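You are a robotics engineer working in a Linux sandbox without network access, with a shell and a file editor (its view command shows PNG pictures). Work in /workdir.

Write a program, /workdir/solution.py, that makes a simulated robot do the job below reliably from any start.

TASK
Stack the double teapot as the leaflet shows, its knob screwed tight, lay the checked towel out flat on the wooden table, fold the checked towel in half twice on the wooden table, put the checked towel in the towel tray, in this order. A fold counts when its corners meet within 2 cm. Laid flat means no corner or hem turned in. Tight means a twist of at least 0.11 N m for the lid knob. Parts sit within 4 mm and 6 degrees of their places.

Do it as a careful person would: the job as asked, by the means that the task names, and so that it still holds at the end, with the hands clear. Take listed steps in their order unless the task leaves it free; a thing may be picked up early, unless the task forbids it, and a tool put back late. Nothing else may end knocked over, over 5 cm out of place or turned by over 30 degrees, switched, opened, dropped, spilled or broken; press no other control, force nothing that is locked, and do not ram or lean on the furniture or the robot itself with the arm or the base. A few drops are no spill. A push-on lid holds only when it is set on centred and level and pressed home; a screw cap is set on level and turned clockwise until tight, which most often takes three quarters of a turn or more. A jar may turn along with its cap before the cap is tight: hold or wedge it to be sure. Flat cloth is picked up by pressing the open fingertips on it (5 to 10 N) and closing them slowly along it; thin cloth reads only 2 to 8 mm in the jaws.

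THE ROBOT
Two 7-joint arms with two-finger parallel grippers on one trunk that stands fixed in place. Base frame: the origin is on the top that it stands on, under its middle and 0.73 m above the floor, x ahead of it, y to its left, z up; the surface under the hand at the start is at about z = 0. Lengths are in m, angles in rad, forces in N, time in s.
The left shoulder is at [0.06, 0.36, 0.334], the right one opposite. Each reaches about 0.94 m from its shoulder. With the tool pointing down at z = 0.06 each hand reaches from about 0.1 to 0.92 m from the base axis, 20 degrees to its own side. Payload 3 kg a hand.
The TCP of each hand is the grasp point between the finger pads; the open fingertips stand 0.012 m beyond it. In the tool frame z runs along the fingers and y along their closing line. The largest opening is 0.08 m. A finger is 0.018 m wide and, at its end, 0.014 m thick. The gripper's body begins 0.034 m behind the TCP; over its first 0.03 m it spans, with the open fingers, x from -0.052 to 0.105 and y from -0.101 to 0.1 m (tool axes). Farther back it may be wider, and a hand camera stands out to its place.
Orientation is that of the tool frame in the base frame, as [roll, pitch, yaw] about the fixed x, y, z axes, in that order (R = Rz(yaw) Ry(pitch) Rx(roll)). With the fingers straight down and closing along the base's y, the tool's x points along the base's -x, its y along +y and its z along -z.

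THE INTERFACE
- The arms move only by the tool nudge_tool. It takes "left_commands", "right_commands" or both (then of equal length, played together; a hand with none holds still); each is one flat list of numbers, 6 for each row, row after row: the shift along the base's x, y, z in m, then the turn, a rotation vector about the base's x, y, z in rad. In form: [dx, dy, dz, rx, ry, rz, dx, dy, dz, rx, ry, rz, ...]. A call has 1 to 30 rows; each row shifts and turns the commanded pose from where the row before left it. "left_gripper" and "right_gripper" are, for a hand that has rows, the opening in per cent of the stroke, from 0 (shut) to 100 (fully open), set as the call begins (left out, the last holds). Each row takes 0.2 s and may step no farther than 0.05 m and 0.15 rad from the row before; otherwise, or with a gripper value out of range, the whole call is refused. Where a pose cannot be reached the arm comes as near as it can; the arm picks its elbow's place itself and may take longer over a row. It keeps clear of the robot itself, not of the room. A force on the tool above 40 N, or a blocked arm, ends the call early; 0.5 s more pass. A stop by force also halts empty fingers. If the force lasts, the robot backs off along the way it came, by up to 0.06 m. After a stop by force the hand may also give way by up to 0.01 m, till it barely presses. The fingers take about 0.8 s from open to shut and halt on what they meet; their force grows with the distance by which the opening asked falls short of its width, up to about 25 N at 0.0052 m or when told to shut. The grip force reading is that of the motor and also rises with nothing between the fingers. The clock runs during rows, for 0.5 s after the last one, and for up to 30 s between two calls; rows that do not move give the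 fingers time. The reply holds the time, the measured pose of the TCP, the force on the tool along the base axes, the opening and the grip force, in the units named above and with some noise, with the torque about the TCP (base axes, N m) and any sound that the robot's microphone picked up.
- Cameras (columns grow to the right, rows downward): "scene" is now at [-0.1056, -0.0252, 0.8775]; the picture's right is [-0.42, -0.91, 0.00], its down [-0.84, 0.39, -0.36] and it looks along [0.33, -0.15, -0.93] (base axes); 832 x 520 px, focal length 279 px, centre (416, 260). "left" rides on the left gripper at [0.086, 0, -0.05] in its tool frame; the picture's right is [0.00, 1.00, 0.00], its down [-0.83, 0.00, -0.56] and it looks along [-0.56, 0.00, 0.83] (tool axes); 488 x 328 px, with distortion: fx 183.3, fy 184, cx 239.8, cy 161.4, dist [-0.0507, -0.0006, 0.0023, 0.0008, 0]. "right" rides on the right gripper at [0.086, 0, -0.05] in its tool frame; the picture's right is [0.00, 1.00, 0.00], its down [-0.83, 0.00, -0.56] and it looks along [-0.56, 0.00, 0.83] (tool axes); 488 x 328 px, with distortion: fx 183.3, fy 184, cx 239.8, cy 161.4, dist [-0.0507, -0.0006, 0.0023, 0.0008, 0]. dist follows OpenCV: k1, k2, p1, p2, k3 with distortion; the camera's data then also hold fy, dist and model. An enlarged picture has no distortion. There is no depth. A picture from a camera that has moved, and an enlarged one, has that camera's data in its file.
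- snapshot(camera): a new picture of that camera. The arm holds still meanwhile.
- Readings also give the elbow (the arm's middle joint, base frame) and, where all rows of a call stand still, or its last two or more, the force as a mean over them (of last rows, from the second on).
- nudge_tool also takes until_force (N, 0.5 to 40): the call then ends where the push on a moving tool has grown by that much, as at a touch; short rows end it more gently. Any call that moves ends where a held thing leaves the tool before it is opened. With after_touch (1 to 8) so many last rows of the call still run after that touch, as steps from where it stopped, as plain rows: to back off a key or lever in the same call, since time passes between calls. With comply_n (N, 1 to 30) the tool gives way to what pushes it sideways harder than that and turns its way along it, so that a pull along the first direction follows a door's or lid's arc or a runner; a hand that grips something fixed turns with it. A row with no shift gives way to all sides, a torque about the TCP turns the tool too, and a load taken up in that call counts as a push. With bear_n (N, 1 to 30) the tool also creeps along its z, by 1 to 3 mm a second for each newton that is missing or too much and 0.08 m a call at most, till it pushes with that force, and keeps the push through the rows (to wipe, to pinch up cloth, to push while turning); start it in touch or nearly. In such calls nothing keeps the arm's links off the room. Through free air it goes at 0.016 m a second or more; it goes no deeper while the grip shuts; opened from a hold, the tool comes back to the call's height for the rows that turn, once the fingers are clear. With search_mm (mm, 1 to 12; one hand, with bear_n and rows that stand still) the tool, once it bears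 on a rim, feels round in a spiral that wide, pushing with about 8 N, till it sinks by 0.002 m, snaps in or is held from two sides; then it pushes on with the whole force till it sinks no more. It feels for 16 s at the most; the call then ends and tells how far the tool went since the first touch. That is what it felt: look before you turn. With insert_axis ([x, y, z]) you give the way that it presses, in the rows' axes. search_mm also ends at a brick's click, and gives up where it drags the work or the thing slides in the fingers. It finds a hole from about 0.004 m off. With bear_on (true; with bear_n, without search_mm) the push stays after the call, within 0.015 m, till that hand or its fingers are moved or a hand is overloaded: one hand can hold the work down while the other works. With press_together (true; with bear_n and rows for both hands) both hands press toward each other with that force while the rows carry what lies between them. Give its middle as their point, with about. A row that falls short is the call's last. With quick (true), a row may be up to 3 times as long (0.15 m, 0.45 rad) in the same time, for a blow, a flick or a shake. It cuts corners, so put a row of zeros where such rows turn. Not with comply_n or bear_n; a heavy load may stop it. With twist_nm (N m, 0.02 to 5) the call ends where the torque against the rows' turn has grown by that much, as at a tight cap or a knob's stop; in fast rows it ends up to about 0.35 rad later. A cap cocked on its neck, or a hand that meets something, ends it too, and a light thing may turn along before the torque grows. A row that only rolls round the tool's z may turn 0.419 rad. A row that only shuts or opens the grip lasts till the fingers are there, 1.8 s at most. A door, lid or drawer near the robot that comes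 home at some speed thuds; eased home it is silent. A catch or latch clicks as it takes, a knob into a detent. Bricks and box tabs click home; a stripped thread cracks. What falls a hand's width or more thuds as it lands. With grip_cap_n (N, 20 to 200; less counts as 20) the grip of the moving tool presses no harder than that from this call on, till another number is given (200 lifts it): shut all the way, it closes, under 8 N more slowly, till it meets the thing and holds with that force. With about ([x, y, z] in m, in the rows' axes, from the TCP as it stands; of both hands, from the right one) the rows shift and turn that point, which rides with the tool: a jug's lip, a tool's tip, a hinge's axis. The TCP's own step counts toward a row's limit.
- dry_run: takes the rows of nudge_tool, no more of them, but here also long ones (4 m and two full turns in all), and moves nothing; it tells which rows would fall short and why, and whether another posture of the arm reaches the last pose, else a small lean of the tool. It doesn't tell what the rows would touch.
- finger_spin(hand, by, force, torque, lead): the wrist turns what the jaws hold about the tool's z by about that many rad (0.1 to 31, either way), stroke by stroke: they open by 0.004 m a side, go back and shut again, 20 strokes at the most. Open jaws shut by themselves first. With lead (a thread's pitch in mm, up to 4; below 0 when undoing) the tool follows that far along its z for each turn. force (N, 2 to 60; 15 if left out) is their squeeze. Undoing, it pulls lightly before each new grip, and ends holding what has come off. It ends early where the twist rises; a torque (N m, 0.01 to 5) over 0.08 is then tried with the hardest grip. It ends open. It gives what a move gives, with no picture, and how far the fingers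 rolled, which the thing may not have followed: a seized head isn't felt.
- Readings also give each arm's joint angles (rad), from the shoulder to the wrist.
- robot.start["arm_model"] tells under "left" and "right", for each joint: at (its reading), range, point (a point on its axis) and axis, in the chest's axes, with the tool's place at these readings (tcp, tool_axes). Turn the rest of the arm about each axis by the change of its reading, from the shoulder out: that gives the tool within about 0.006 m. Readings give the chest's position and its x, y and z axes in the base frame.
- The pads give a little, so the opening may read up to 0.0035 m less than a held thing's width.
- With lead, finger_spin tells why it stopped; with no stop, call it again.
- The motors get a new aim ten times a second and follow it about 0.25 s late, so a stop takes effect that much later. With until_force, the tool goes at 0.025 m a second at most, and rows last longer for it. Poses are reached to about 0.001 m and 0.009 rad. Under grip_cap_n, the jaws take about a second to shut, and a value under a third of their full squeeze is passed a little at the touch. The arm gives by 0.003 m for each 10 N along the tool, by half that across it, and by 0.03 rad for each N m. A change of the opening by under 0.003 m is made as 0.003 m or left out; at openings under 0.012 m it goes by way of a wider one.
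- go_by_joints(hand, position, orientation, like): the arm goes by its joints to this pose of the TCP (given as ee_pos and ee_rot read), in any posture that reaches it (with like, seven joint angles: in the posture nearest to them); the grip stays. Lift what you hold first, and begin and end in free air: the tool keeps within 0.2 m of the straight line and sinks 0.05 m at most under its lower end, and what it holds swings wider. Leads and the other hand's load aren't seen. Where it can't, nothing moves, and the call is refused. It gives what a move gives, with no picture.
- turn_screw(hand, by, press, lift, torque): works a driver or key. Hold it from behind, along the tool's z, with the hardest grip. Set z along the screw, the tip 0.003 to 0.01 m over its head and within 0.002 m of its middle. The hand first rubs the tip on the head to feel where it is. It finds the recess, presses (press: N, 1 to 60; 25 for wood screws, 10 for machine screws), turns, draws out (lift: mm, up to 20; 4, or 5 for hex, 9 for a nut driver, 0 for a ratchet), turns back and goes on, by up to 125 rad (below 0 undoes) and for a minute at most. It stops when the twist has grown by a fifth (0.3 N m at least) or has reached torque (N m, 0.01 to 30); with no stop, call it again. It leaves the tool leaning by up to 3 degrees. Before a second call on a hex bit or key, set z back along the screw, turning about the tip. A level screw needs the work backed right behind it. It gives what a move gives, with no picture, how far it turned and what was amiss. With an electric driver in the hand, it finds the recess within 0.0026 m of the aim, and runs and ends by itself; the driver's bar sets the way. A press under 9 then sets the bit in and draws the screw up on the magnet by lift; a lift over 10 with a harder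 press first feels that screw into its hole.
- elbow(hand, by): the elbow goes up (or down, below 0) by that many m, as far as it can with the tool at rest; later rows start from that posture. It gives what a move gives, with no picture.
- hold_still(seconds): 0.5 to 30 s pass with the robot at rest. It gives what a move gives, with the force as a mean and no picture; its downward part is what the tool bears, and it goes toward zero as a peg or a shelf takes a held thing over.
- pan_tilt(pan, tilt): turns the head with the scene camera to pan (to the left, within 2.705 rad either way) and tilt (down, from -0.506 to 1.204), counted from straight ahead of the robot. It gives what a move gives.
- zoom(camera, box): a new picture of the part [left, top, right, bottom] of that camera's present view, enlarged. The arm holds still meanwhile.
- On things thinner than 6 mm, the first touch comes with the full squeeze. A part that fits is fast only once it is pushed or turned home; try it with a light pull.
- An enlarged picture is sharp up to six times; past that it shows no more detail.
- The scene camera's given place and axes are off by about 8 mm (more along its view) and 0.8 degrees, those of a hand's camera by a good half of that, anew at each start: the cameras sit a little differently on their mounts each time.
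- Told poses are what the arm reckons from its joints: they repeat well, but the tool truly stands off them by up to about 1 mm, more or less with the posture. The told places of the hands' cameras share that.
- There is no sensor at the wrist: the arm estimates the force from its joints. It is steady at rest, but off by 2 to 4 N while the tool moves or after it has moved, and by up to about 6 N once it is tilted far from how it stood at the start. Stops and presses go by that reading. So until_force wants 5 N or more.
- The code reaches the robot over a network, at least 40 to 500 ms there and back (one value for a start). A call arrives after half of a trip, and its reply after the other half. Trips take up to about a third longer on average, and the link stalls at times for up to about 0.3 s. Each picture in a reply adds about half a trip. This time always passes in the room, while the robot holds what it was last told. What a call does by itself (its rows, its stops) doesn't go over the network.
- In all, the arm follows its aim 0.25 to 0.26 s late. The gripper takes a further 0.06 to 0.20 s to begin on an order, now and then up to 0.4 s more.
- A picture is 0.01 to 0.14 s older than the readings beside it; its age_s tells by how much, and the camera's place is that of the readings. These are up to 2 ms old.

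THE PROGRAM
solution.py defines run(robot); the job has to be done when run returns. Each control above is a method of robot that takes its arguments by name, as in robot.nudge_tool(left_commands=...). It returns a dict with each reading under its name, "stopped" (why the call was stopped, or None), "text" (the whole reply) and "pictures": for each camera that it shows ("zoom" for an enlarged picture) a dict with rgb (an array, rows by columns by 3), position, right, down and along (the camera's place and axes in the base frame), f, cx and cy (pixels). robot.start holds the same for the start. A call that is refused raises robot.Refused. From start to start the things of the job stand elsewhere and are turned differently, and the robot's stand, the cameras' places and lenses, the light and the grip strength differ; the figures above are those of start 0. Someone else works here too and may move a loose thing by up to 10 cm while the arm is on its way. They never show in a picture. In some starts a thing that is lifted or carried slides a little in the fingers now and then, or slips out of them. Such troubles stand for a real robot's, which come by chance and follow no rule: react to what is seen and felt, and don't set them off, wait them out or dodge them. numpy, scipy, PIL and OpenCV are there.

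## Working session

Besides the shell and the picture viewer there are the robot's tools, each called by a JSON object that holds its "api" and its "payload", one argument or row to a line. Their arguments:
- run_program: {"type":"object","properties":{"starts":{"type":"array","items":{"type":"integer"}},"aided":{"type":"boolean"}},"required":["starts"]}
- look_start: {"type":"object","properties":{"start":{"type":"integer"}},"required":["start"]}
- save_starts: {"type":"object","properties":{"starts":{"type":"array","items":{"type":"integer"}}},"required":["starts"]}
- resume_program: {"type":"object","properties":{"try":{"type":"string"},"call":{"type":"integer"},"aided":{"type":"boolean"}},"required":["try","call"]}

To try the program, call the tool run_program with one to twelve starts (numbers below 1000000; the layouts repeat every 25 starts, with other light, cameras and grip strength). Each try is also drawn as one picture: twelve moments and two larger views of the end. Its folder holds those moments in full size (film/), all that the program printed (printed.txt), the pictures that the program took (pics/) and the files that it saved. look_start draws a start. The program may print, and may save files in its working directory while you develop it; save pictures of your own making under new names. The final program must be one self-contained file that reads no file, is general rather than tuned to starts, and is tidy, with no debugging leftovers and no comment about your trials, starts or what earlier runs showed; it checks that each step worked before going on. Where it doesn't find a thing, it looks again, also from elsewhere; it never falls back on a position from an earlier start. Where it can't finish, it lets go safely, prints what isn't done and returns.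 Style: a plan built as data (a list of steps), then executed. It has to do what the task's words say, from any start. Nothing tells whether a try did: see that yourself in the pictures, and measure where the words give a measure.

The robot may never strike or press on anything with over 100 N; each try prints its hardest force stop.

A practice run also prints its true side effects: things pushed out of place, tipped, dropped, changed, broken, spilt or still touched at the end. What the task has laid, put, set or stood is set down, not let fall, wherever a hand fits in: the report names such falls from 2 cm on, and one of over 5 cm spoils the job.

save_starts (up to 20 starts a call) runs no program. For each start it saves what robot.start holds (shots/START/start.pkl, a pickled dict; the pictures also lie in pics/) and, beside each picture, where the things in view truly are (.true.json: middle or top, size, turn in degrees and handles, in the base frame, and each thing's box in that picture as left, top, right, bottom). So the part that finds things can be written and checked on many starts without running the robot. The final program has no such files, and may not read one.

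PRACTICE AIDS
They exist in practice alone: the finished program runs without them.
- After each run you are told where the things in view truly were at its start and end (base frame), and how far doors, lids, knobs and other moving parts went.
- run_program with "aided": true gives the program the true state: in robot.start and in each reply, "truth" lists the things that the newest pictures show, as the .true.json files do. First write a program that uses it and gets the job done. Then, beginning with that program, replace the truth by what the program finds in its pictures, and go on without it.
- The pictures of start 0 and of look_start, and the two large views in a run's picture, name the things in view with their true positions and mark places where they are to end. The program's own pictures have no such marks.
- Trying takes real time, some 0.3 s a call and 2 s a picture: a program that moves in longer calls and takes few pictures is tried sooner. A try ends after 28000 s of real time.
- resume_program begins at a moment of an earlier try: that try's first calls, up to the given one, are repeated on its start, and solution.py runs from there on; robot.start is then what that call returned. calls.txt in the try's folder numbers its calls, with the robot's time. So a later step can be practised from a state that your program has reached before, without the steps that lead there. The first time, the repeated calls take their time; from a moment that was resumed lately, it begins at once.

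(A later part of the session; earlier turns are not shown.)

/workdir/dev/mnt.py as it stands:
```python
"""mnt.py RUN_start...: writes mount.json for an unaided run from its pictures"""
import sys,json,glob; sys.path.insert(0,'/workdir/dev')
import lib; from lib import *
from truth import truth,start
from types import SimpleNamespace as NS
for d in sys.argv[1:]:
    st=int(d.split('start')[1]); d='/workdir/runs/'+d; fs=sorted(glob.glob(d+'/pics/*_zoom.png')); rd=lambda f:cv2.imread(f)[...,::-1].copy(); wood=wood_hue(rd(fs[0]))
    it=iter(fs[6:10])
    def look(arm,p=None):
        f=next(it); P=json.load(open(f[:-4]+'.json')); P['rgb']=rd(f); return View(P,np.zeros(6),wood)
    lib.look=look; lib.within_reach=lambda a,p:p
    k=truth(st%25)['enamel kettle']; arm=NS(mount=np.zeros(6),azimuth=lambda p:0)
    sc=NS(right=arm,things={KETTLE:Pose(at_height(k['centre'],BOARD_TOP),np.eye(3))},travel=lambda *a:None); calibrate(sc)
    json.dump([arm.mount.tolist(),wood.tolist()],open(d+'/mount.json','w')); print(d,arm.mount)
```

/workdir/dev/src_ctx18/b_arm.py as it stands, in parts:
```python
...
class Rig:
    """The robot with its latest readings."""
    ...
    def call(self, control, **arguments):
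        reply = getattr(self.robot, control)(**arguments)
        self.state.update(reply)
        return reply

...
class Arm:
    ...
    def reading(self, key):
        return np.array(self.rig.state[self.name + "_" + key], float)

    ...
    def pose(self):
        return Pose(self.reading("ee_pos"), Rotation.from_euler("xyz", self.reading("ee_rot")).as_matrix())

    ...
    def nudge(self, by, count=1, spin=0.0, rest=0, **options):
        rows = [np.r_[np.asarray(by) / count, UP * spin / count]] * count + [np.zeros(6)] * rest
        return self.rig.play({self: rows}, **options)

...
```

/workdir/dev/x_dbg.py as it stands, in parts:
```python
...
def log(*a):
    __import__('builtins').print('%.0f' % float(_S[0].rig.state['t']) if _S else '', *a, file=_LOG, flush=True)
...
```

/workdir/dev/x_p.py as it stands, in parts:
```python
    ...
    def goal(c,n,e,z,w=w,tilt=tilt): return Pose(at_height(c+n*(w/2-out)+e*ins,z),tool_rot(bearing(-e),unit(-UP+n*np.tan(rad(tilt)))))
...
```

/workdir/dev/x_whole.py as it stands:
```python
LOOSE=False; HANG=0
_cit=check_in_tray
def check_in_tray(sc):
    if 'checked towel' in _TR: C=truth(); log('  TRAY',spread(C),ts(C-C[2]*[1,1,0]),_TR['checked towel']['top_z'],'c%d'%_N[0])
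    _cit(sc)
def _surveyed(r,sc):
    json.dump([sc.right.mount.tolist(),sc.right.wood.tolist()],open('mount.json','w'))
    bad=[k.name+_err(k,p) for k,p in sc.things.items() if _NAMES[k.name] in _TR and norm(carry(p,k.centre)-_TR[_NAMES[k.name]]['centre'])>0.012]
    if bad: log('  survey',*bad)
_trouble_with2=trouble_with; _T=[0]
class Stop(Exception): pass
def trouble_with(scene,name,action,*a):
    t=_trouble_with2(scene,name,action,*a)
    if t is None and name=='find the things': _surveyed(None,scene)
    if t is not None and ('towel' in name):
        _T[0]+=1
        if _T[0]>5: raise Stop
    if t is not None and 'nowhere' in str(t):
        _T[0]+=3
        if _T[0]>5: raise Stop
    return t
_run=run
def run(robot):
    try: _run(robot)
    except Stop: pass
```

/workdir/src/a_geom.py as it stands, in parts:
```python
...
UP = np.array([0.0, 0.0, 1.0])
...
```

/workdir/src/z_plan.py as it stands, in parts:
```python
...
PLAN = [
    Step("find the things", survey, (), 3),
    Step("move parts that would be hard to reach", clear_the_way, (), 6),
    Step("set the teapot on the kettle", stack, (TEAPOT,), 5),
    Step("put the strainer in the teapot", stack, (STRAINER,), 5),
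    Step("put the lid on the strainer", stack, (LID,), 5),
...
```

View /workdir/pics/m1.png

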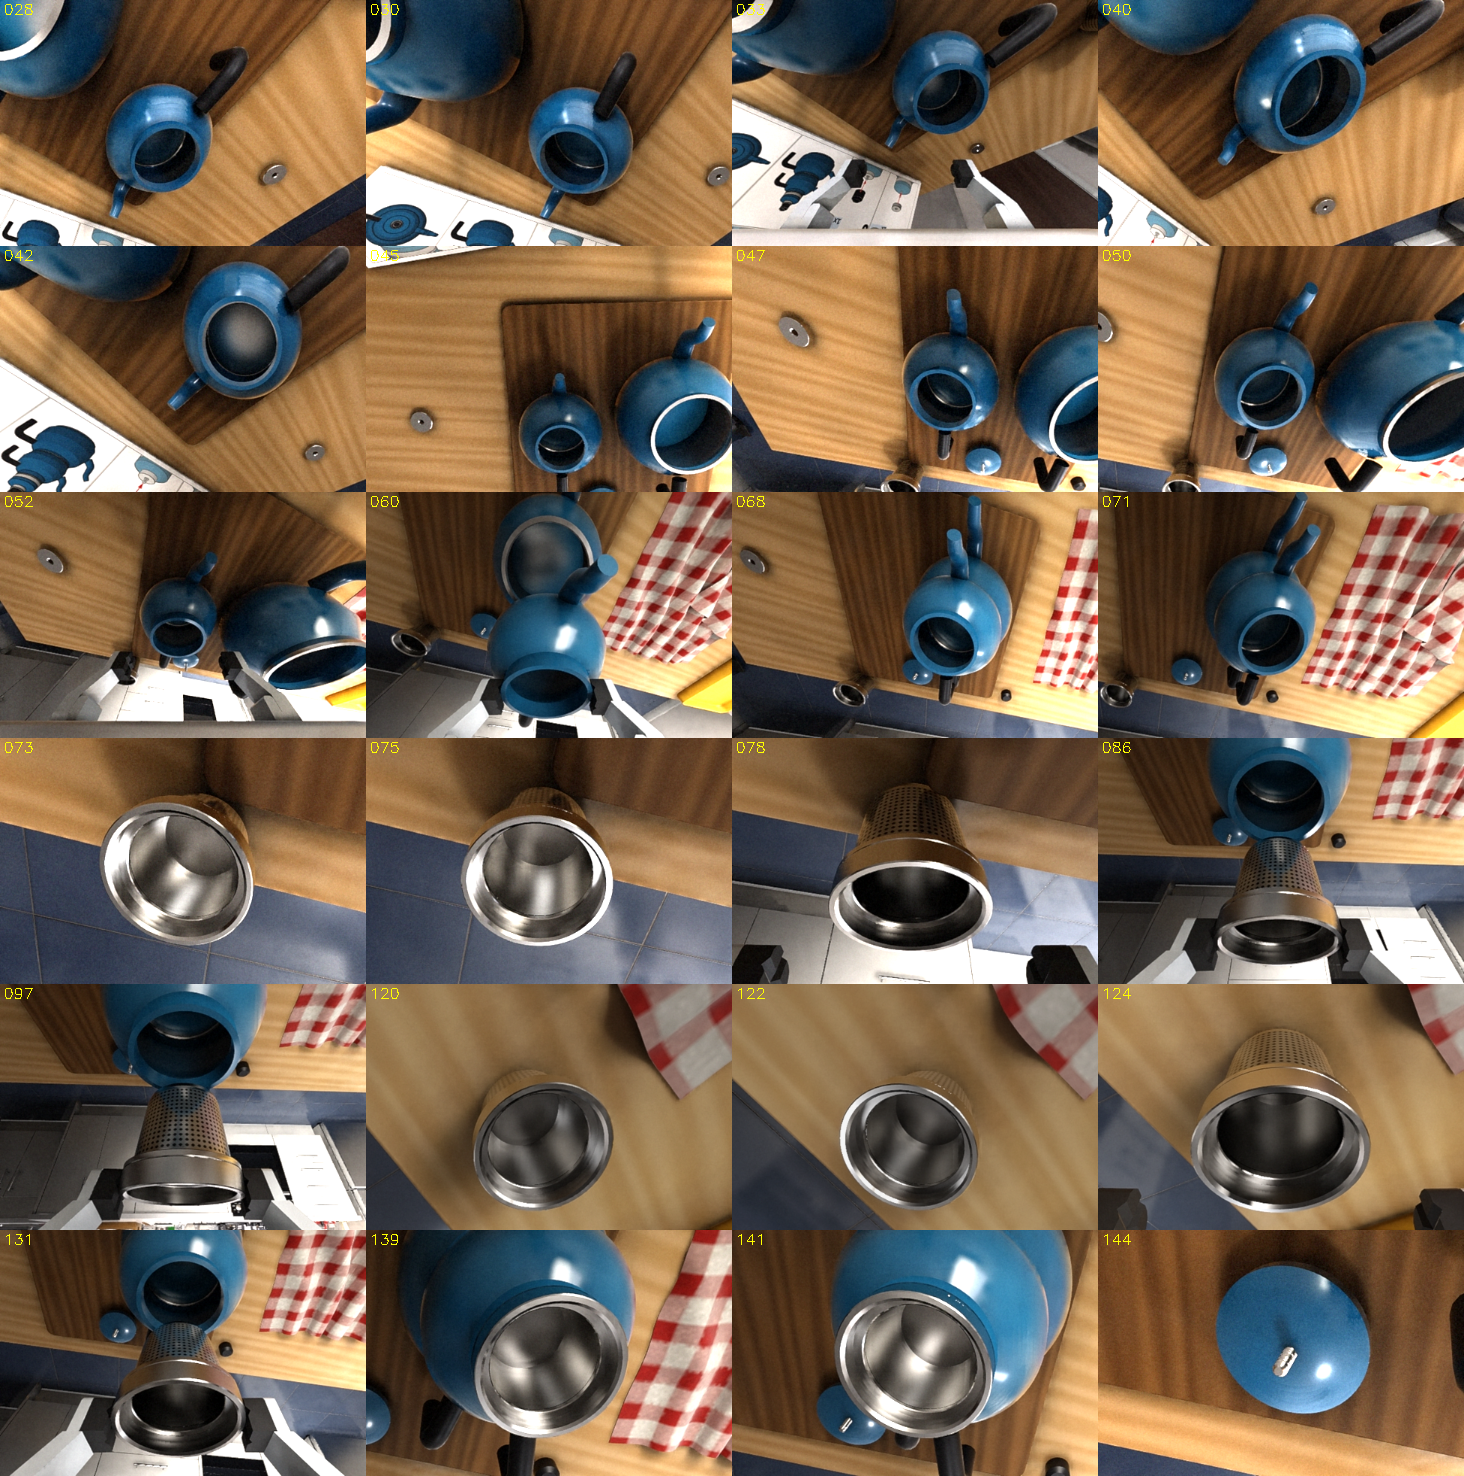

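```bash
cd /workdir && cat dev/x_t.py | cut -c1-260 | head -40; cat > dev/x_e.py <<'E'
PLAN[:]=PLAN[:4]
_fw=feel_way
def feel_way(arm, goal, beyond=0.0, force=6.0):
    r=_fw(arm,goal,beyond,force); log('   felt',r,np.round(1000*(arm.pose.p-goal.p),1),arm.reading('wrist_force'),'c%d'%_N[0]); return r
def feel_round(arm, seated):
    log('   no search'); raise Stop
E
./mx dev/x_w.py dev/x_whole.py
```

```text
# ---- towel harness
_L={0: [0.5923, 0.0338, 0.3231], 1: [0.6083, -0.0785, 0.3212], 2: [0.4851, -0.0084, 0.3271], 3: [0.6003, -0.0188, 0.306], 4: [0.6047, 0.0371, 0.3303], 5: [0.4834, -0.0389, 0.3798], 6: [0.6394, 0.0254, 0.3905], 7: [0.5347, 0.0123, 0.3251], 8: [0.5367, -0.0232, 
def which(robot): return min(_L,key=lambda s:np.linalg.norm(np.array(_L[s])-robot.start['left_ee_pos']))
def ts(p):
    T=_S[0].table; return str(np.round(np.asarray(p)@np.array([T.along,T.out,UP]).T*1000).astype(int).tolist()).replace(' ','')
def truth(): return np.array(_TR['checked towel']['own_corners'])
def spread(C): return int(1000*max(norm(a-b) for a in C for b in C))
def _look(r,sc,*a):
    m='%.4f %s mis %.0f c%d'%(sc.outline.area,np.round(1000*sides_of(r)).astype(int),1000*sc.outline.misfit(r),_N[0])
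    if 'checked towel' in _TR:
        C=truth(); A=sc.outline.area
        if A>0.09: m+=' open %s top %s z %s'%(_TR['checked towel']['lies_open'],_TR['checked towel']['top_z'],(1000*C[[0,3],2]).astype(int))
        elif norm(C[0]-C[3])<0.08 and norm(C[0]-C[1])>0.3: m+=' F1 %s %s e%.0f'%(ts(C[0]-C[3]),ts(C[1]-C[2]),1000*sc.table.edge)
        elif spread(C)<250: m+=' F2 %d %s z%.0f'%(spread(C),ts(C-C[2]*[1,1,0]),1000*_TR['checked towel']['top_z'])
    if sc.outline.area>0.075 or 'F' in m or sc.outline.area<0.05: log('  see',m)
_wrap('look_at_towel',_look)
_wrap('pinch',lambda r,sc,g,*a:log('  pinch',*['%s %.1f'%(a.name[0],1000*a.gap) for a in g]))
def note(g):
    for a in g: a.noted='(F%.0f z%.1f)'%(a.reading('wrist_force')[2],1000*(a.pose.p[2]-g[a].p[2]))
_wrap('slide',lambda r,sc,p,*a:log('  slide',ts(p[-1].p-p[0].p)))
def peek(a): a.rig.call('zoom',camera=a.name,box=[120,110,360,271])
def quick_survey(sc):
    PARTS.clear(); survey(sc); T=sc.table
    if 0: log('edge err %.0f facing %.1f'%(1000*(T.edge-np.array(_TR['wooden table']['top'])@T.out-0.395),np.degrees(T.facing)+90-_TR['wooden table']['yaw']),'tray',sc.tray is not None and ts(sc.tray.p-at_height(_TR['towel tray'].get('top',_TR['towel tray'].ge
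    sc.right.go(within_reach(sc.right,Pose(at_height(sc.right.pose.p,0.3),sc.right.pose.R))); sc.things=finished_stack(sc)
def fake_scene(robot,n=None):
    """scene from the truth of start n (< 25); calibrates the camera unless an earlier run did"""
    n=which(robot) if n is None else n; w=_W[n%25]; sc=Scene(robot); sc.n=n; P=lambda k,z=0,a=0:Pose(at_height(w[k],z),turned(rad(w[k][2]+a)))
    tb=sc.table=Table.__new__(Table); f=rad(w['table'][2]-90); tb.facing=f; tb.out,tb.along=heading(f),heading(f-np.pi/2); tb.edge=P('table').p@tb.out+0.402
    sc.board=P('board',0,-90); l=P('leaflet',0,-90); sc.leaflet=shifted(l,l.R@[0.0965,0,0]); sc.tray=P('tray'); k=P('kettle',BOARD_TOP); sc.things[KETTLE]=shifted(k,0.0017*k.R[:,0])
    if n in _M: sc.right.mount,sc.right.wood=np.array(_M[n][0]),np.array(_M[n][1])
    else:
        sc.travel(sc.left,PARKED,gap=STROKE); sc.travel(sc.right,overhead(sc,in_lane(sc,0.25,0)),gap=STROKE); look(sc.right); calibrate(sc)
        __import__('json').dump([sc.right.mount.tolist(),sc.right.wood.tolist()],open('mount.json','w'))
        sc.right.go(within_reach(sc.right,Pose(at_height(sc.right.pose.p,0.3),sc.right.pose.R)))
    for kind in STACK: sc.things[kind]=seat_of(kind,sc.things)
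    sc.towel=in_lane(sc,0.2,0); return sc
def tiny(sc,at=None,r=0.2):
    P=getattr(sc,'cam',None) or sc.rig.call('snapshot',camera='scene')['pictures']['scene']; sc.cam=P
    d=(sc.towel if at is None else at)-np.array(P['position']); z=d@P['along']; u=P['f']*(d@P['right'])/z+P['cx']; v=P['f']*(d@P['down'])/z+P['cy']; r=P['f']*r/z
```

{"api": "run_program", "payload": {
  "starts": [216,222],
  "aided": true
}}

```text
start 216: the program ran to its end; ended at 145 s after 76 calls; force stops 0; side effects: none; picture: runs/187_start216/film.png
truly, at the start (base frame, m): enamel kettle middle [0.374, -0.542, 0.06], turned -178.0 degrees; enamel teapot middle [0.339, -0.753, 0.045], turned -178.0 degrees; tea strainer middle [0.583, -0.676, 0.028], turned -101.0 degrees; teapot lid middle [0.507, -0.758, 0.02], turned 105.0 degrees; knob collar middle [0.566, -0.451, 0.011], turned 56.0 degrees; lid knob middle [0.457, -0.407, 0.01], turned -93.0 degrees; checked towel middle [0.42, -0.221, 0.01], its own corners [[0.557, -0.348, 0.001], [0.556, -0.075, 0.001], [0.413, -0.224, 0.013], [0.269, -0.36, 0.002]], 59% lying open; wooden table top [0.21, -0.265, 0.0], turned 90.0 degrees; towel tray top [0.418, 0.11, 0.004], turned 99.0 degrees; drying board middle [0.4, -0.58, 0.005], turned 90.0 degrees; towel tray middle [0.418, 0.11, 0.015], turned 99.0 degrees; teapot leaflet middle [0.104, -0.727, 0.133], turned 90.0 degrees
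truly, at the end (base frame, m): enamel kettle middle [0.374, -0.542, 0.06], turned -178.0 degrees; enamel teapot middle [0.373, -0.543, 0.142], turned -177.0 degrees; tea strainer middle [0.379, -0.543, 0.167], turned -94.0 degrees; teapot lid middle [0.507, -0.758, 0.02], turned 105.0 degrees; knob collar middle [0.566, -0.451, 0.011], turned 56.0 degrees; lid knob middle [0.457, -0.407, 0.01], turned -93.0 degrees; checked towel middle [0.42, -0.221, 0.01], its own corners [[0.557, -0.348, 0.001], [0.556, -0.075, 0.001], [0.413, -0.224, 0.013], [0.269, -0.36, 0.002]], 59% lying open; wooden table top [0.21, -0.265, 0.0], turned 90.0 degrees; towel tray top [0.418, 0.11, 0.004], turned 99.0 degrees; jar of coconut middle [0.495, 0.65, 0.033], turned 84.0 degrees; box of cocoa middle [0.38, 0.645, 0.031], turned 84.0 degrees; drying board middle [0.4, -0.58, 0.005], turned 90.0 degrees; jar of pudding mix middle [0.515, 0.75, 0.033], turned 88.0 degrees; box of vanilla sugar middle [0.405, 0.75, 0.018], turned 88.0 degrees; teapot leaflet middle [0.104, -0.727, 0.133], turned 90.0 degrees; box of chocolate drops middle [0.31, 0.74, 0.019], turned 88.0 degrees

start 222: the program ran to its end; ended at 117 s after 62 calls; force stops 0; side effects: none; picture: runs/187_start222/film.png
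truly, at the start (base frame, m): enamel kettle middle [0.57, -0.386, 0.06], turned 46.0 degrees; enamel teapot middle [0.658, -0.515, 0.05], turned 46.0 degrees; tea strainer middle [0.864, -0.374, 0.028], turned 30.0 degrees; teapot lid middle [0.727, -0.338, 0.03], turned 136.0 degrees; knob collar middle [0.816, -0.602, 0.004], turned 1.0 degrees; lid knob middle [0.605, -0.183, 0.01], turned 104.0 degrees; checked towel middle [0.352, -0.211, 0.01], its own corners [[0.537, -0.18, 0.001], [0.318, -0.013, 0.001], [0.351, -0.219, 0.013], [0.37, -0.415, 0.002]], 60% lying open; wooden table top [0.265, -0.322, 0.0], turned 135.0 degrees; towel tray top [0.175, 0.12, 0.004], turned 137.0 degrees; teapot leaflet middle [0.481, -0.71, 0.133], turned 143.0 degrees
truly, at the end (base frame, m): enamel kettle middle [0.57, -0.386, 0.06], turned 46.0 degrees; enamel teapot middle [0.572, -0.384, 0.142], turned 48.0 degrees; tea strainer middle [0.571, -0.388, 0.167], turned 37.0 degrees; teapot lid middle [0.727, -0.338, 0.03], turned 136.0 degrees; knob collar middle [0.816, -0.602, 0.004], turned 1.0 degrees; lid knob middle [0.605, -0.183, 0.01], turned 104.0 degrees; checked towel middle [0.352, -0.211, 0.01], its own corners [[0.537, -0.18, 0.001], [0.318, -0.013, 0.001], [0.351, -0.219, 0.013], [0.37, -0.415, 0.002]], 60% lying open; wooden table top [0.265, -0.322, 0.0], turned 135.0 degrees; towel tray top [0.175, 0.12, 0.004], turned 137.0 degrees; drying board middle [0.635, -0.409, 0.005], turned 136.0 degrees; teapot leaflet middle [0.481, -0.71, 0.133], turned 143.0 degrees
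```

```bash
cd /workdir && for s in 216 222; do echo == $s; cat runs/187_start$s/log.txt | cut -c1-220; done; python dev/mnt.py 186_start216; python dev/mnt.py 186_start222; cat runs/186_start216/mount.json runs/187_start216/mount.json; echo; cat runs/186_start222/mount.json runs/187_start222/mount.json; echo; sed -n 1,130p src/e_fit.py
```

```text
== 216
64    felt True [ 0.3 -0.5  0.8] [ 0.2 -1.2  0.9] c28
68 TROUBLE set the teapot on the  | the fingers missed the teapot c20-30
87    felt True [-0.4 -0.4  0.1] [-1.1  0.2 -0.1] c42
100    felt True [ 0.2 -0.4 -0.6] [-0.6  0.5 -2.5] c49
122    felt True [-0.4 -0.7 -1.1] [-1.6 -0.4  1.1] c63
138    felt True [ 0.9 -0.1 -0.1] [ 0.3 -1.  -0.3] c70
== 222
61    felt True [ 0.3 -0.7  0. ] [-0.5  2.   0.4] c28
73    felt True [0.2 0.2 0.1] [-0.9  0.2 -1.6] c35
94    felt True [0.4 0.4 0.6] [-0.3  0.7 -0.1] c49
110    felt True [0.8 0.6 1. ] [0.1 2.4 0.9] c56
/workdir/runs/186_start216 [ 0.0024 -0.0009  0.0027 -0.0009 -0.0081  0.0175]
/workdir/runs/186_start222 [ 0.0008 -0.0001  0.0041  0.      0.0054 -0.0021]
[[0.002432279468316185, -0.0009206491019515503, 0.0026526619891141536, -0.0008548901344754642, -0.008104162251223056, 0.01752981119502996], [0.3158235549926758, -0.5014927387237549]][[0.0025394563609942027, -0.0007076229537487992, 0.002755624746872958, -0.00012299679848078212, -0.008557088957382478, 0.01643281111449371], [0.3162660598754883, -0.5011706352233887]]
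[[0.0007717175845435722, -0.00012983710142435207, 0.004067752192772622, 2.3465666410145552e-05, 0.005396482203826835, -0.0021330726767972456], [0.26404666900634766, -0.45084166526794434]][[0.0009757511723920182, -0.00047619437045731986, 0.00408212978754515, -0.0022359907864101247, 0.004122723805874592, -0.0031190352737051497], [0.26317882537841797, -0.45071661472320557]]
# ---------------------------------------------------------------- finding shapes in pictures

def contour(edges, pose, view, density=1.0):
    """The edges that a thing shows: evenly spread points in its own frame, and their normals in the picture."""
    found, hulls = [(np.zeros((0, 3)), np.zeros((0, 2)))], []
    eye = carry(inverse(pose), view.camera.p)
    for count, points in edges:
        flat = points[0, 2] == points[-1, 2]
        if flat and eye[2] < points[0, 2] + 0.2 * norm(eye[:2]):
            continue
        pixels = view.project(carry(pose, points))
        ring = cv2.convexHull(pixels.astype(np.float32), returnPoints=False).ravel()
        ring = np.r_[ring, ring[0]]
        sides = np.diff(pixels[ring], axis=0)
        run, outward = np.r_[0, np.cumsum(norm(sides))], unit(sides[:, ::-1] * [1, -1])
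        marks = (np.arange(int(count * density)) + 0.5) * run[-1] / int(count * density)
        spots = np.column_stack([np.interp(marks, run, c) for c in np.hstack([points, pixels])[ring].T])
        outside = [(spots[:, 3:] @ normals.T - offsets).max(1) for normals, offsets in hulls]
        shown = np.ones(len(marks), bool)
        if hulls and not flat:
            shown = np.min(outside, axis=0) > 1
        elif hulls and (points[0, ::2] < edges[0][1][0, ::2]).all():
            shown = outside[-1] < -1
        hulls.append((outward, (outward * pixels[ring[1:]]).sum(1)))
        found.append((spots[shown, :3], outward[np.clip(np.searchsorted(run, marks) - 1, 0, len(sides) - 1)][shown]))
    return tuple(np.vstack(column) for column in zip(*found))


def matches(edges, pose, view, reach):
    """The contour's points in view, their normals, and the edges found within reach (m) with their clarity."""
    points, normals = contour(edges, pose, view)
    seen = view.sees(carry(pose, points))
    pixels = view.project(carry(pose, points[seen]))
    return (points[seen], normals[seen]) + view.match(pixels, normals[seen], max(1.5, reach * view.scale(pose.p)))


def misfit(pose, view, found):
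    points, normals, edges, _ = found
    return ((view.project(carry(pose, points)) - edges) * normals).sum(1)


def robust_misfit(pose, view, found, size):
    errors = misfit(pose, view, found)
    return np.sign(errors) * size * np.sqrt(found[3] * np.log1p((errors / size) ** 2))


def quality(edges, pose, views):
    """The share of the contour that the pictures bear out."""
    marks = []
    for view in views:
        found = matches(edges, pose, view, 0.0005)
        marks.append(found[3] / (1 + (misfit(pose, view, found) / max(1.0, 0.0005 * view.scale(pose.p))) ** 4))
    return np.concatenate(marks).sum() / max(sum(map(len, marks)), 0.4 * sum(count for count, _ in edges))


def refine(edges, pose, views, doubt, reaches=(0.002, 0.001, 0.0006)):
    """The pose that fits the edges best; doubt tells how far it may shift and turn about its own axes."""
    pivot, x = edges[0][1].mean(0), np.zeros(6)

    def stirred(x):
        return shifted(about(pose, pivot, turn(x[3:])), x[:3])

    def errors(x, found, size):
        now = stirred(x)
        return np.concatenate([robust_misfit(now, view, f, size) for view, f in zip(views, found)] + [x / doubt])

    for reach in reaches:
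        found = [matches(edges, stirred(x), view, reach) for view in views]
        x = least_squares(errors, x, args=(found, 0.4 + 300 * reach), x_scale=[1, 1, 1, 30, 30, 30], method="lm", max_nfev=60).x
    return stirred(x)


def lattice(step, *spans):
    """Shifts in steps, up to the spans along x, y and z."""
    axes = [np.arange(-int(span / step + 0.5), int(span / step + 0.5) + 1) * step for span in spans]
    return np.stack(np.meshgrid(*axes), -1).reshape(-1, len(spans))


def scan(edges, pose, views, step, span, rise):
    """The score and the best of the poses shifted by up to span sideways and rise up or down."""
    shifts = lattice(step, span, span, rise)
    total, count = np.zeros(len(shifts)), np.zeros(len(shifts))
    for view in views:
        points, normals = contour(edges, pose, view, 0.4)
        spread = view.spread(int(np.clip(0.6 * step * view.scale(pose.p), 1, 12)))
        pixels = np.clip(view.project(carry(pose, points) + shifts[:, None]) + 0.5, 0, np.array(spread.shape[:0:-1]) - 1).astype(int)
        columns, rows = pixels[..., 0], pixels[..., 1]
        seen = view.clear[rows, columns]
        total += (spread[np.round(bearing(normals) * DIRECTIONS / np.pi).astype(int) % DIRECTIONS, rows, columns] * seen).sum(1)
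        count += seen.sum(1)
    scores = total / np.maximum(count, 0.16 * sum(n for n, _ in edges))
    return scores.max(), shifted(pose, shifts[scores.argmax()])


def colour_share(colours, views, place):
    """How much of the coloured points, put somewhere by place(points), shows its colour."""
    total, count = 0.0, 0.0
    for view in views:
        for name, points in colours:
            pixels = view.project(place(points))
            seen = sample(view.clear, pixels)
            total, count = total + (sample(view.colours[name], pixels) * seen).sum(-1), count + seen.sum(-1)
    return total / np.maximum(count, 0.6 * sum(len(points) for _, points in colours))


def best(scored, count=1):
    return sorted(scored, key=lambda entry: -entry[0])[:count]


FREE, LEVEL, FLAT = ((0.01, 0.01, rise, tip, tip, 1e-4) for rise, tip in ((0.004, 0.3), (0.004, 0.001), (0.00005, 0.001)))


def fit(kind, poses, views, span, rise=0.005, doubt=FREE, thorough=False):
    """The score and the pose of a thing that is within span of one of these poses, the first being the likeliest."""
    def polished(pose):
        pose = refine(kind.edges, scan(kind.edges, pose, views, 0.0007, 0.002, min(rise, 0.0014))[1], views, doubt, (0.001, 0.0006))
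        colour = colour_share(kind.colours, views, lambda points: carry(pose, points))
        return quality(kind.edges, pose, views) * min(1.0, 0.25 + colour), pose

    rough = [scan(kind.edges, pose, views, max(span / 5, 0.0007), span, rise) for pose in poses]
    results = [polished(refine(kind.edges, pose, views, doubt, (0.002, 0.001))) for _, pose in rough[:1] + best(rough[1:], 2)]
    if thorough:
        pose = best(results)[0][1]
        results += [polished(about(pose, kind.edges[0][1].mean(0), turn(rad(5) * way))) for way in AROUND[::16]]
    return best(results)[0]


def fit_resting(kind, middle, views, span, rise, thorough=False):
    """The score and the pose of a thing whose middle is near a point, however it may lie."""
    guesses = [kind.resting(middle, axis) for axis in kind.axes]
```

```bash
cd /workdir && sed -n 60,90p runs/186_start222/calls.txt | awk '{printf "%s:%s:%s ", $1,$2,substr($4,1,2)}'; echo; grep -n "def _err" -A8 dev/x_dbg.py | cut -c1-250; cat > dev/x_e.py <<'E'
def run(robot):
    rig=Rig(robot); a=rig.right
    for i in range(2):
        r=rig.call('snapshot',camera='right')
        log(a.pose.p, np.degrees(a.reading('ee_rot')), a.gap, a.reading('wrist_force'), a.reading('torque'))
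        for t in r['truth']:
            if any(k in t['name'] for k in ('kettle','enamel teapot','strainer')): log({k:v for k,v in t.items() if k not in('box','size')})
        if i==0:
            try: a.nudge(-UP*0.006,3,until_force=10)
            except Trouble as e: log(e)
E
./mx dev/x_w.py
```

```text
60:116.7:nu 61:117.1:zo 62:120.7:nu 63:121.0:zo 64:122.5:nu 65:124.8:nu 66:126.7:nu 67:128.2:nu 68:131.9:nu 69:132.3:zo 70:134.9:nu 71:135.9:nu 72:139.6:nu 73:141.0:nu 74:142.4:nu 75:159.9:nu 76:161.3:nu 77:165.0:nu 78:165.3:zo 79:168.0:nu 80:169.1:nu 81:172.3:nu 82:173.7:nu 83:175.1:nu 84:192.3:nu 85:193.8:nu 86:201.1:nu 87:202.9:nu 88:204.3:nu 89:205.7:nu 90:207.0:nu 
13:def _err(kind, pose):
14-    t = _TR.get(_NAMES[kind.name])
15-    if not t: return ''
16-    d = carry(pose, kind.centre) - t['centre']
17-    if kind.limbs: d += heading(rad(t['yaw'])) * (0.003 if kind is TEAPOT else 0.0017)
18-    return 'err' + _mm(d) + ' tilt %.0f/%s' % (np.degrees(tilt_of(pose)), t['tilt'])
19-_Scene_init = Scene.__init__
20-def _init(self, robot):
21-    if 'arm_model' not in robot.start:
```

{"api": "resume_program", "payload": {
  "try": "186_start216",
  "call": 37,
  "aided": true
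}}

```text
start 216: the program ran to its end; ended at 86 s after 3 calls; force stops 0; side effects: tea pot is still touched; picture: runs/188_start216/film.png
truly, at the start (base frame, m): enamel kettle middle [0.374, -0.542, 0.06], turned -178.0 degrees; enamel teapot middle [0.339, -0.753, 0.045], turned -178.0 degrees; tea strainer middle [0.583, -0.676, 0.028], turned -101.0 degrees; teapot lid middle [0.507, -0.758, 0.02], turned 105.0 degrees; knob collar middle [0.566, -0.451, 0.011], turned 56.0 degrees; lid knob middle [0.457, -0.407, 0.01], turned -93.0 degrees; checked towel middle [0.42, -0.221, 0.01], its own corners [[0.557, -0.348, 0.001], [0.556, -0.075, 0.001], [0.413, -0.224, 0.013], [0.269, -0.36, 0.002]], 59% lying open; wooden table top [0.21, -0.265, 0.0], turned 90.0 degrees; towel tray top [0.418, 0.11, 0.004], turned 99.0 degrees; drying board middle [0.4, -0.58, 0.005], turned 90.0 degrees; towel tray middle [0.418, 0.11, 0.015], turned 99.0 degrees; teapot leaflet middle [0.104, -0.727, 0.133], turned 90.0 degrees
truly, at the end (base frame, m): enamel kettle middle [0.375, -0.543, 0.06], turned -178.0 degrees; enamel teapot middle [0.373, -0.544, 0.142], turned -179.0 degrees; tea strainer middle [0.583, -0.676, 0.028], turned -101.0 degrees; teapot lid middle [0.507, -0.758, 0.02], turned 105.0 degrees; knob collar middle [0.566, -0.451, 0.011], turned 56.0 degrees; lid knob middle [0.457, -0.407, 0.01], turned -93.0 degrees; checked towel middle [0.42, -0.221, 0.01], its own corners [[0.557, -0.348, 0.001], [0.556, -0.075, 0.001], [0.413, -0.224, 0.013], [0.269, -0.36, 0.002]], 59% lying open; wooden table top [0.21, -0.265, 0.0], turned 90.0 degrees; towel tray top [0.418, 0.11, 0.004], turned 99.0 degrees; drying board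 middle [0.4, -0.58, 0.005], turned 90.0 degrees; jar of coconut middle [0.495, 0.65, 0.033], turned 84.0 degrees; box of cocoa middle [0.38, 0.645, 0.031], turned 84.0 degrees; jar of pudding mix middle [0.515, 0.75, 0.033], turned 88.0 degrees; box of vanilla sugar middle [0.405, 0.75, 0.018], turned 88.0 degrees; box of chocolate drops middle [0.31, 0.74, 0.019], turned 88.0 degrees; teapot leaflet middle [0.104, -0.727, 0.133], turned 90.0 degrees
```

{"api": "resume_program", "payload": {
  "try": "186_start222",
  "call": 74,
  "aided": true
}}

```text
start 222: the program ran to its end; ended at 145 s after 3 calls; force stops 0; side effects: tea strainer is still touched; picture: runs/189_start222/film.png
truly, at the start (base frame, m): enamel kettle middle [0.57, -0.386, 0.06], turned 46.0 degrees; enamel teapot middle [0.658, -0.515, 0.05], turned 46.0 degrees; tea strainer middle [0.864, -0.374, 0.028], turned 30.0 degrees; teapot lid middle [0.727, -0.338, 0.03], turned 136.0 degrees; knob collar middle [0.816, -0.602, 0.004], turned 1.0 degrees; lid knob middle [0.605, -0.183, 0.01], turned 104.0 degrees; checked towel middle [0.352, -0.211, 0.01], its own corners [[0.537, -0.18, 0.001], [0.318, -0.013, 0.001], [0.351, -0.219, 0.013], [0.37, -0.415, 0.002]], 60% lying open; wooden table top [0.265, -0.322, 0.0], turned 135.0 degrees; towel tray top [0.175, 0.12, 0.004], turned 137.0 degrees; teapot leaflet middle [0.481, -0.71, 0.133], turned 143.0 degrees
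truly, at the end (base frame, m): enamel kettle middle [0.57, -0.386, 0.06], turned 46.0 degrees; enamel teapot middle [0.571, -0.385, 0.142], turned 48.0 degrees; tea strainer middle [0.567, -0.389, 0.167], turned 17.0 degrees; teapot lid middle [0.727, -0.338, 0.03], turned 136.0 degrees; knob collar middle [0.816, -0.602, 0.004], turned 1.0 degrees; lid knob middle [0.605, -0.183, 0.01], turned 104.0 degrees; checked towel middle [0.352, -0.211, 0.01], its own corners [[0.537, -0.18, 0.001], [0.318, -0.013, 0.001], [0.351, -0.219, 0.013], [0.37, -0.415, 0.002]], 60% lying open; wooden table top [0.265, -0.322, 0.0], turned 135.0 degrees; towel tray top [0.175, 0.12, 0.004], turned 137.0 degrees; drying board middle [0.635, -0.409, 0.005], turned 136.0 degrees; teapot leaflet middle [0.481, -0.71, 0.133], turned 143.0 degrees
```

```bash
cd /workdir && cat runs/188*/log.txt runs/189*/log.txt | cut -c1-400
```

```text
 [ 0.3779 -0.5436  0.1892] [179.6796   0.573   57.1812] 0.0588 [-1.4 -0.7 -3.3] [ 0.1  -0.07  0.02]
 {'name': 'enamel kettle', 'centre': [0.375, -0.543, 0.06], 'yaw': -178.0, 'tilt': 0, 'foot_top_z': [0.01, 0.11]}
 {'name': 'enamel teapot', 'centre': [0.373, -0.543, 0.147], 'yaw': -179.0, 'tilt': 0, 'foot_top_z': [0.107, 0.188]}
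 {'name': 'tea strainer', 'centre': [0.583, -0.676, 0.028], 'yaw': -101.0, 'tilt': 0, 'foot_top_z': [0.0, 0.055]}
 [ 0.3775 -0.5439  0.1837] [179.6796   0.5157  57.1812] 0.0588 [-1.9 -1.  -4.2] [ 0.1  -0.22  0.13]
 {'name': 'enamel kettle', 'centre': [0.375, -0.543, 0.06], 'yaw': -178.0, 'tilt': 0, 'foot_top_z': [0.01, 0.11]}
 {'name': 'enamel teapot', 'centre': [0.373, -0.544, 0.142], 'yaw': -179.0, 'tilt': 0, 'foot_top_z': [0.102, 0.182]}
 {'name': 'tea strainer', 'centre': [0.583, -0.676, 0.028], 'yaw': -101.0, 'tilt': 0, 'foot_top_z': [0.0, 0.055]}
 [ 0.565  -0.3923  0.1953] [ 179.3931   20.9703 -132.1241] 0.0578 [-0.6  2.6  2. ] [-0.27 -0.19 -0.13]
 {'name': 'enamel kettle', 'centre': [0.57, -0.386, 0.06], 'yaw': 46.0, 'tilt': 0, 'foot_top_z': [0.01, 0.11]}
 {'name': 'enamel teapot', 'centre': [0.571, -0.385, 0.142], 'yaw': 48.0, 'tilt': 0, 'foot_top_z': [0.102, 0.181]}
 {'name': 'tea strainer', 'centre': [0.567, -0.389, 0.167], 'yaw': 17.0, 'tilt': 1, 'foot_top_z': [0.139, 0.195]}
 [ 0.5649 -0.3923  0.1953] [ 179.3931   21.0276 -132.0095] 0.0578 [-0.4  2.6  1.5] [-0.33 -0.26 -0.08]
 {'name': 'enamel kettle', 'centre': [0.57, -0.386, 0.06], 'yaw': 46.0, 'tilt': 0, 'foot_top_z': [0.01, 0.11]}
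 {'name': 'enamel teapot', 'centre': [0.571, -0.385, 0.142], 'yaw': 48.0, 'tilt': 0, 'foot_top_z': [0.102, 0.181]}
 {'name': 'tea strainer', 'centre': [0.567, -0.389, 0.167], 'yaw': 17.0, 'tilt': 1, 'foot_top_z': [0.139, 0.195]}
```

```bash
cd /workdir && sed -n 130,182p src/e_fit.py; grep -n "^KETTLE\|^TEAPOT\|^STRAINER\|^LID\|^KNOB\|^COLLAR" -A2 src/d_shapes.py | cut -c1-200; grep -l "does not go into" runs/1[4-8]*/log.txt runs/1[4-8]*/printed.txt 2>/dev/null | wc -l;  grep -h "does not go into\|does not sit" runs/1[4-8]*/log.txt runs/18*/printed.txt | cut -c1-150 | head -20
```

```text
    guesses = [kind.resting(middle, axis) for axis in kind.axes]
    if middle[2] > 0.09:
        return fit(kind, [shifted(guess, middle - carry(guess, kind.centre)) for guess in guesses], views, span, rise, thorough=thorough)
    found = [fit(kind, guesses, views, span, rise, thorough=thorough)]
    if kind in UNDERSIDES and found[0][0] < 0.5:
        score, pose = fit_resting(UNDERSIDES[kind], middle, views, span, rise, thorough)
        found.append((score - 0.04, compose(pose, turned_over(kind))))
    return best(found)[0]


def with_limbs(kind, pose, views):
    """The pose turned about its axis to where handle and spout are seen, and how well they are."""
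    angles = rad(np.arange(360))
    turns = pose.R @ turn(angles[:, None] * UP)
    shares = colour_share(kind.limbs, views, lambda points: pose.p + np.einsum("aij,nj->ani", turns, points))
    peak = np.convolve(np.tile(shares, 3), np.ones(7), "same")[360:720].argmax()
    near = np.arange(peak - 14, peak + 15)
    weights = np.maximum(shares[near % 360] - 0.6 * shares[peak], 0) + 1e-9
    return shares[peak], Pose(pose.p, pose.R @ turn(UP * rad(near @ weights / weights.sum())))


def candidates(kind, views, spots, count):
    """The spots at which the colours speak most for a thing."""
    inside, around = (colour_share(colours, views, lambda points: spots[:, None] + points + UP * BOARD_TOP / 2)
                      for colours in (kind.colours, [("wood", (1.3 * kind.radius + 0.005) * AROUND[::4] + kind.centre)]))
    cloth = colour_share([("check", 0.03 * AROUND[::4])], views, lambda points: spots[:, None] + points)
    scores, chosen = inside * (0.3 + around) * (1 - cloth), []
    while len(chosen) < count and scores.max() > 0.25:
        close = norm(spots - spots[scores.argmax()]) < kind.radius
        weights = np.maximum(scores[close] - 0.8 * scores.max(), 0)
        chosen.append(weights @ spots[close] / weights.sum())
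        scores[close] = 0
    return chosen


def detect(kind, views, spots):
    """Scores and poses of what may be the thing at or near the spots, the likeliest first."""
    found = []
    for spot in candidates(kind, views, spots, 14):
        near = [view for view in views if view.sees(spot + kind.centre)] or views
        found.append(fit_resting(kind, spot, near[:2], 0.015, 0))
        if found[-1][0] > 0.5:
            break
    return best(found, 3)


def find_board(views, kettle, facing):
    """The board that the kettle stands on, with its x axis near the direction facing."""
    tries = [scan(BOARD_EDGES, Pose(at_height(kettle.p, 0), turned(facing + rad(a))), views, 0.004, 0.12, 0) for a in range(-10, 11, 2)]
    return refine(BOARD_EDGES, best(tries)[0][1], views, (0.01, 0.01, 1e-5, 1e-4, 1e-4, 0.1), (0.005, 0.003))


def find_leaflet(views, near, facing):
52:KETTLE = pot("kettle", [(41.8, 100), (45.45, 100)], [(66, 18), (71, 38), (70, 49), (67.5, 58), (61, 69), (52, 79)],
53-             line((72, 81), (98, 84), (109, 73), (109, 29)), line((-78, 37), (-94, 51), (-99, 71), (-105, 91)), [UP])
54:TEAPOT = pot("teapot", [(27, 79), (30, 79)], [(47, 20), (53, 33), (52, 41), (49, 49), (43, 56), (36, 62)],
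55-             line((54, 59), (74, 60), (82, 51), (82, 23)), line((-62, 35), (-70, 49), (-72, 60), (-75, 69)), axes_tilted(8, 16))
56:STRAINER = Kind("strainer",
57-                [(50, circles((29.5, 55))), (40, circles((27.2, 55))), (40, circles((22.75, 44))),
58-                 (40, circles((29.5, 46), (29.5, 55))), (40, circles((21, 0), (23, 44)))],
--
61:LID = Kind("lid", [(24, circles((2.2, 21), (2.2, 39))), (70, circles((29.7, 15))), (50, circles((29.7, 7), (29.7, 15)))],
62-           [("blue", circles((13, 20), (22, 17), every=8))],
63-           [circles((26, 0), (29.7, 15), (15, 20), every=4), circles((2, 21), (2, 30), (2, 39), every=16)], axes_tilted(8, 16, 24))
64:COLLAR = Kind("collar", [(60, circles((14.2, 8))), (20, circles((4, 8))), (20, circles((3.3, 6.1)))],
65-              [("grey", circles((9, 8), every=4))], [circles((14.2, 0), (14.2, 8), every=4)], axes_tilted(10, 20, 32))
66:KNOB = Kind("knob", [(30, circles((8, 20))), (40, circles((12.5, 16))), (50, circles((12.3, 0), (12.5, 16)))],
67-            [("dark", circles((3, 20), (7, 20), (10, 18), every=8))], [circles((12.5, 0), (12.5, 16), (8, 20), every=4)], axes_tilted(11, 24, 90))
68-
2
193 TROUBLE put the collar on the  | the collar does not go into its place c83-113
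put the lid on the strainer: the lid does not sit right
put the knob on the stud: the knob does not sit right
set the teapot on the kettle: the teapot does not sit right
set the teapot on the kettle: the teapot does not sit right
set the teapot on the kettle: the teapot does not sit right
put the strainer in the teapot: the strainer does not go into its place
```

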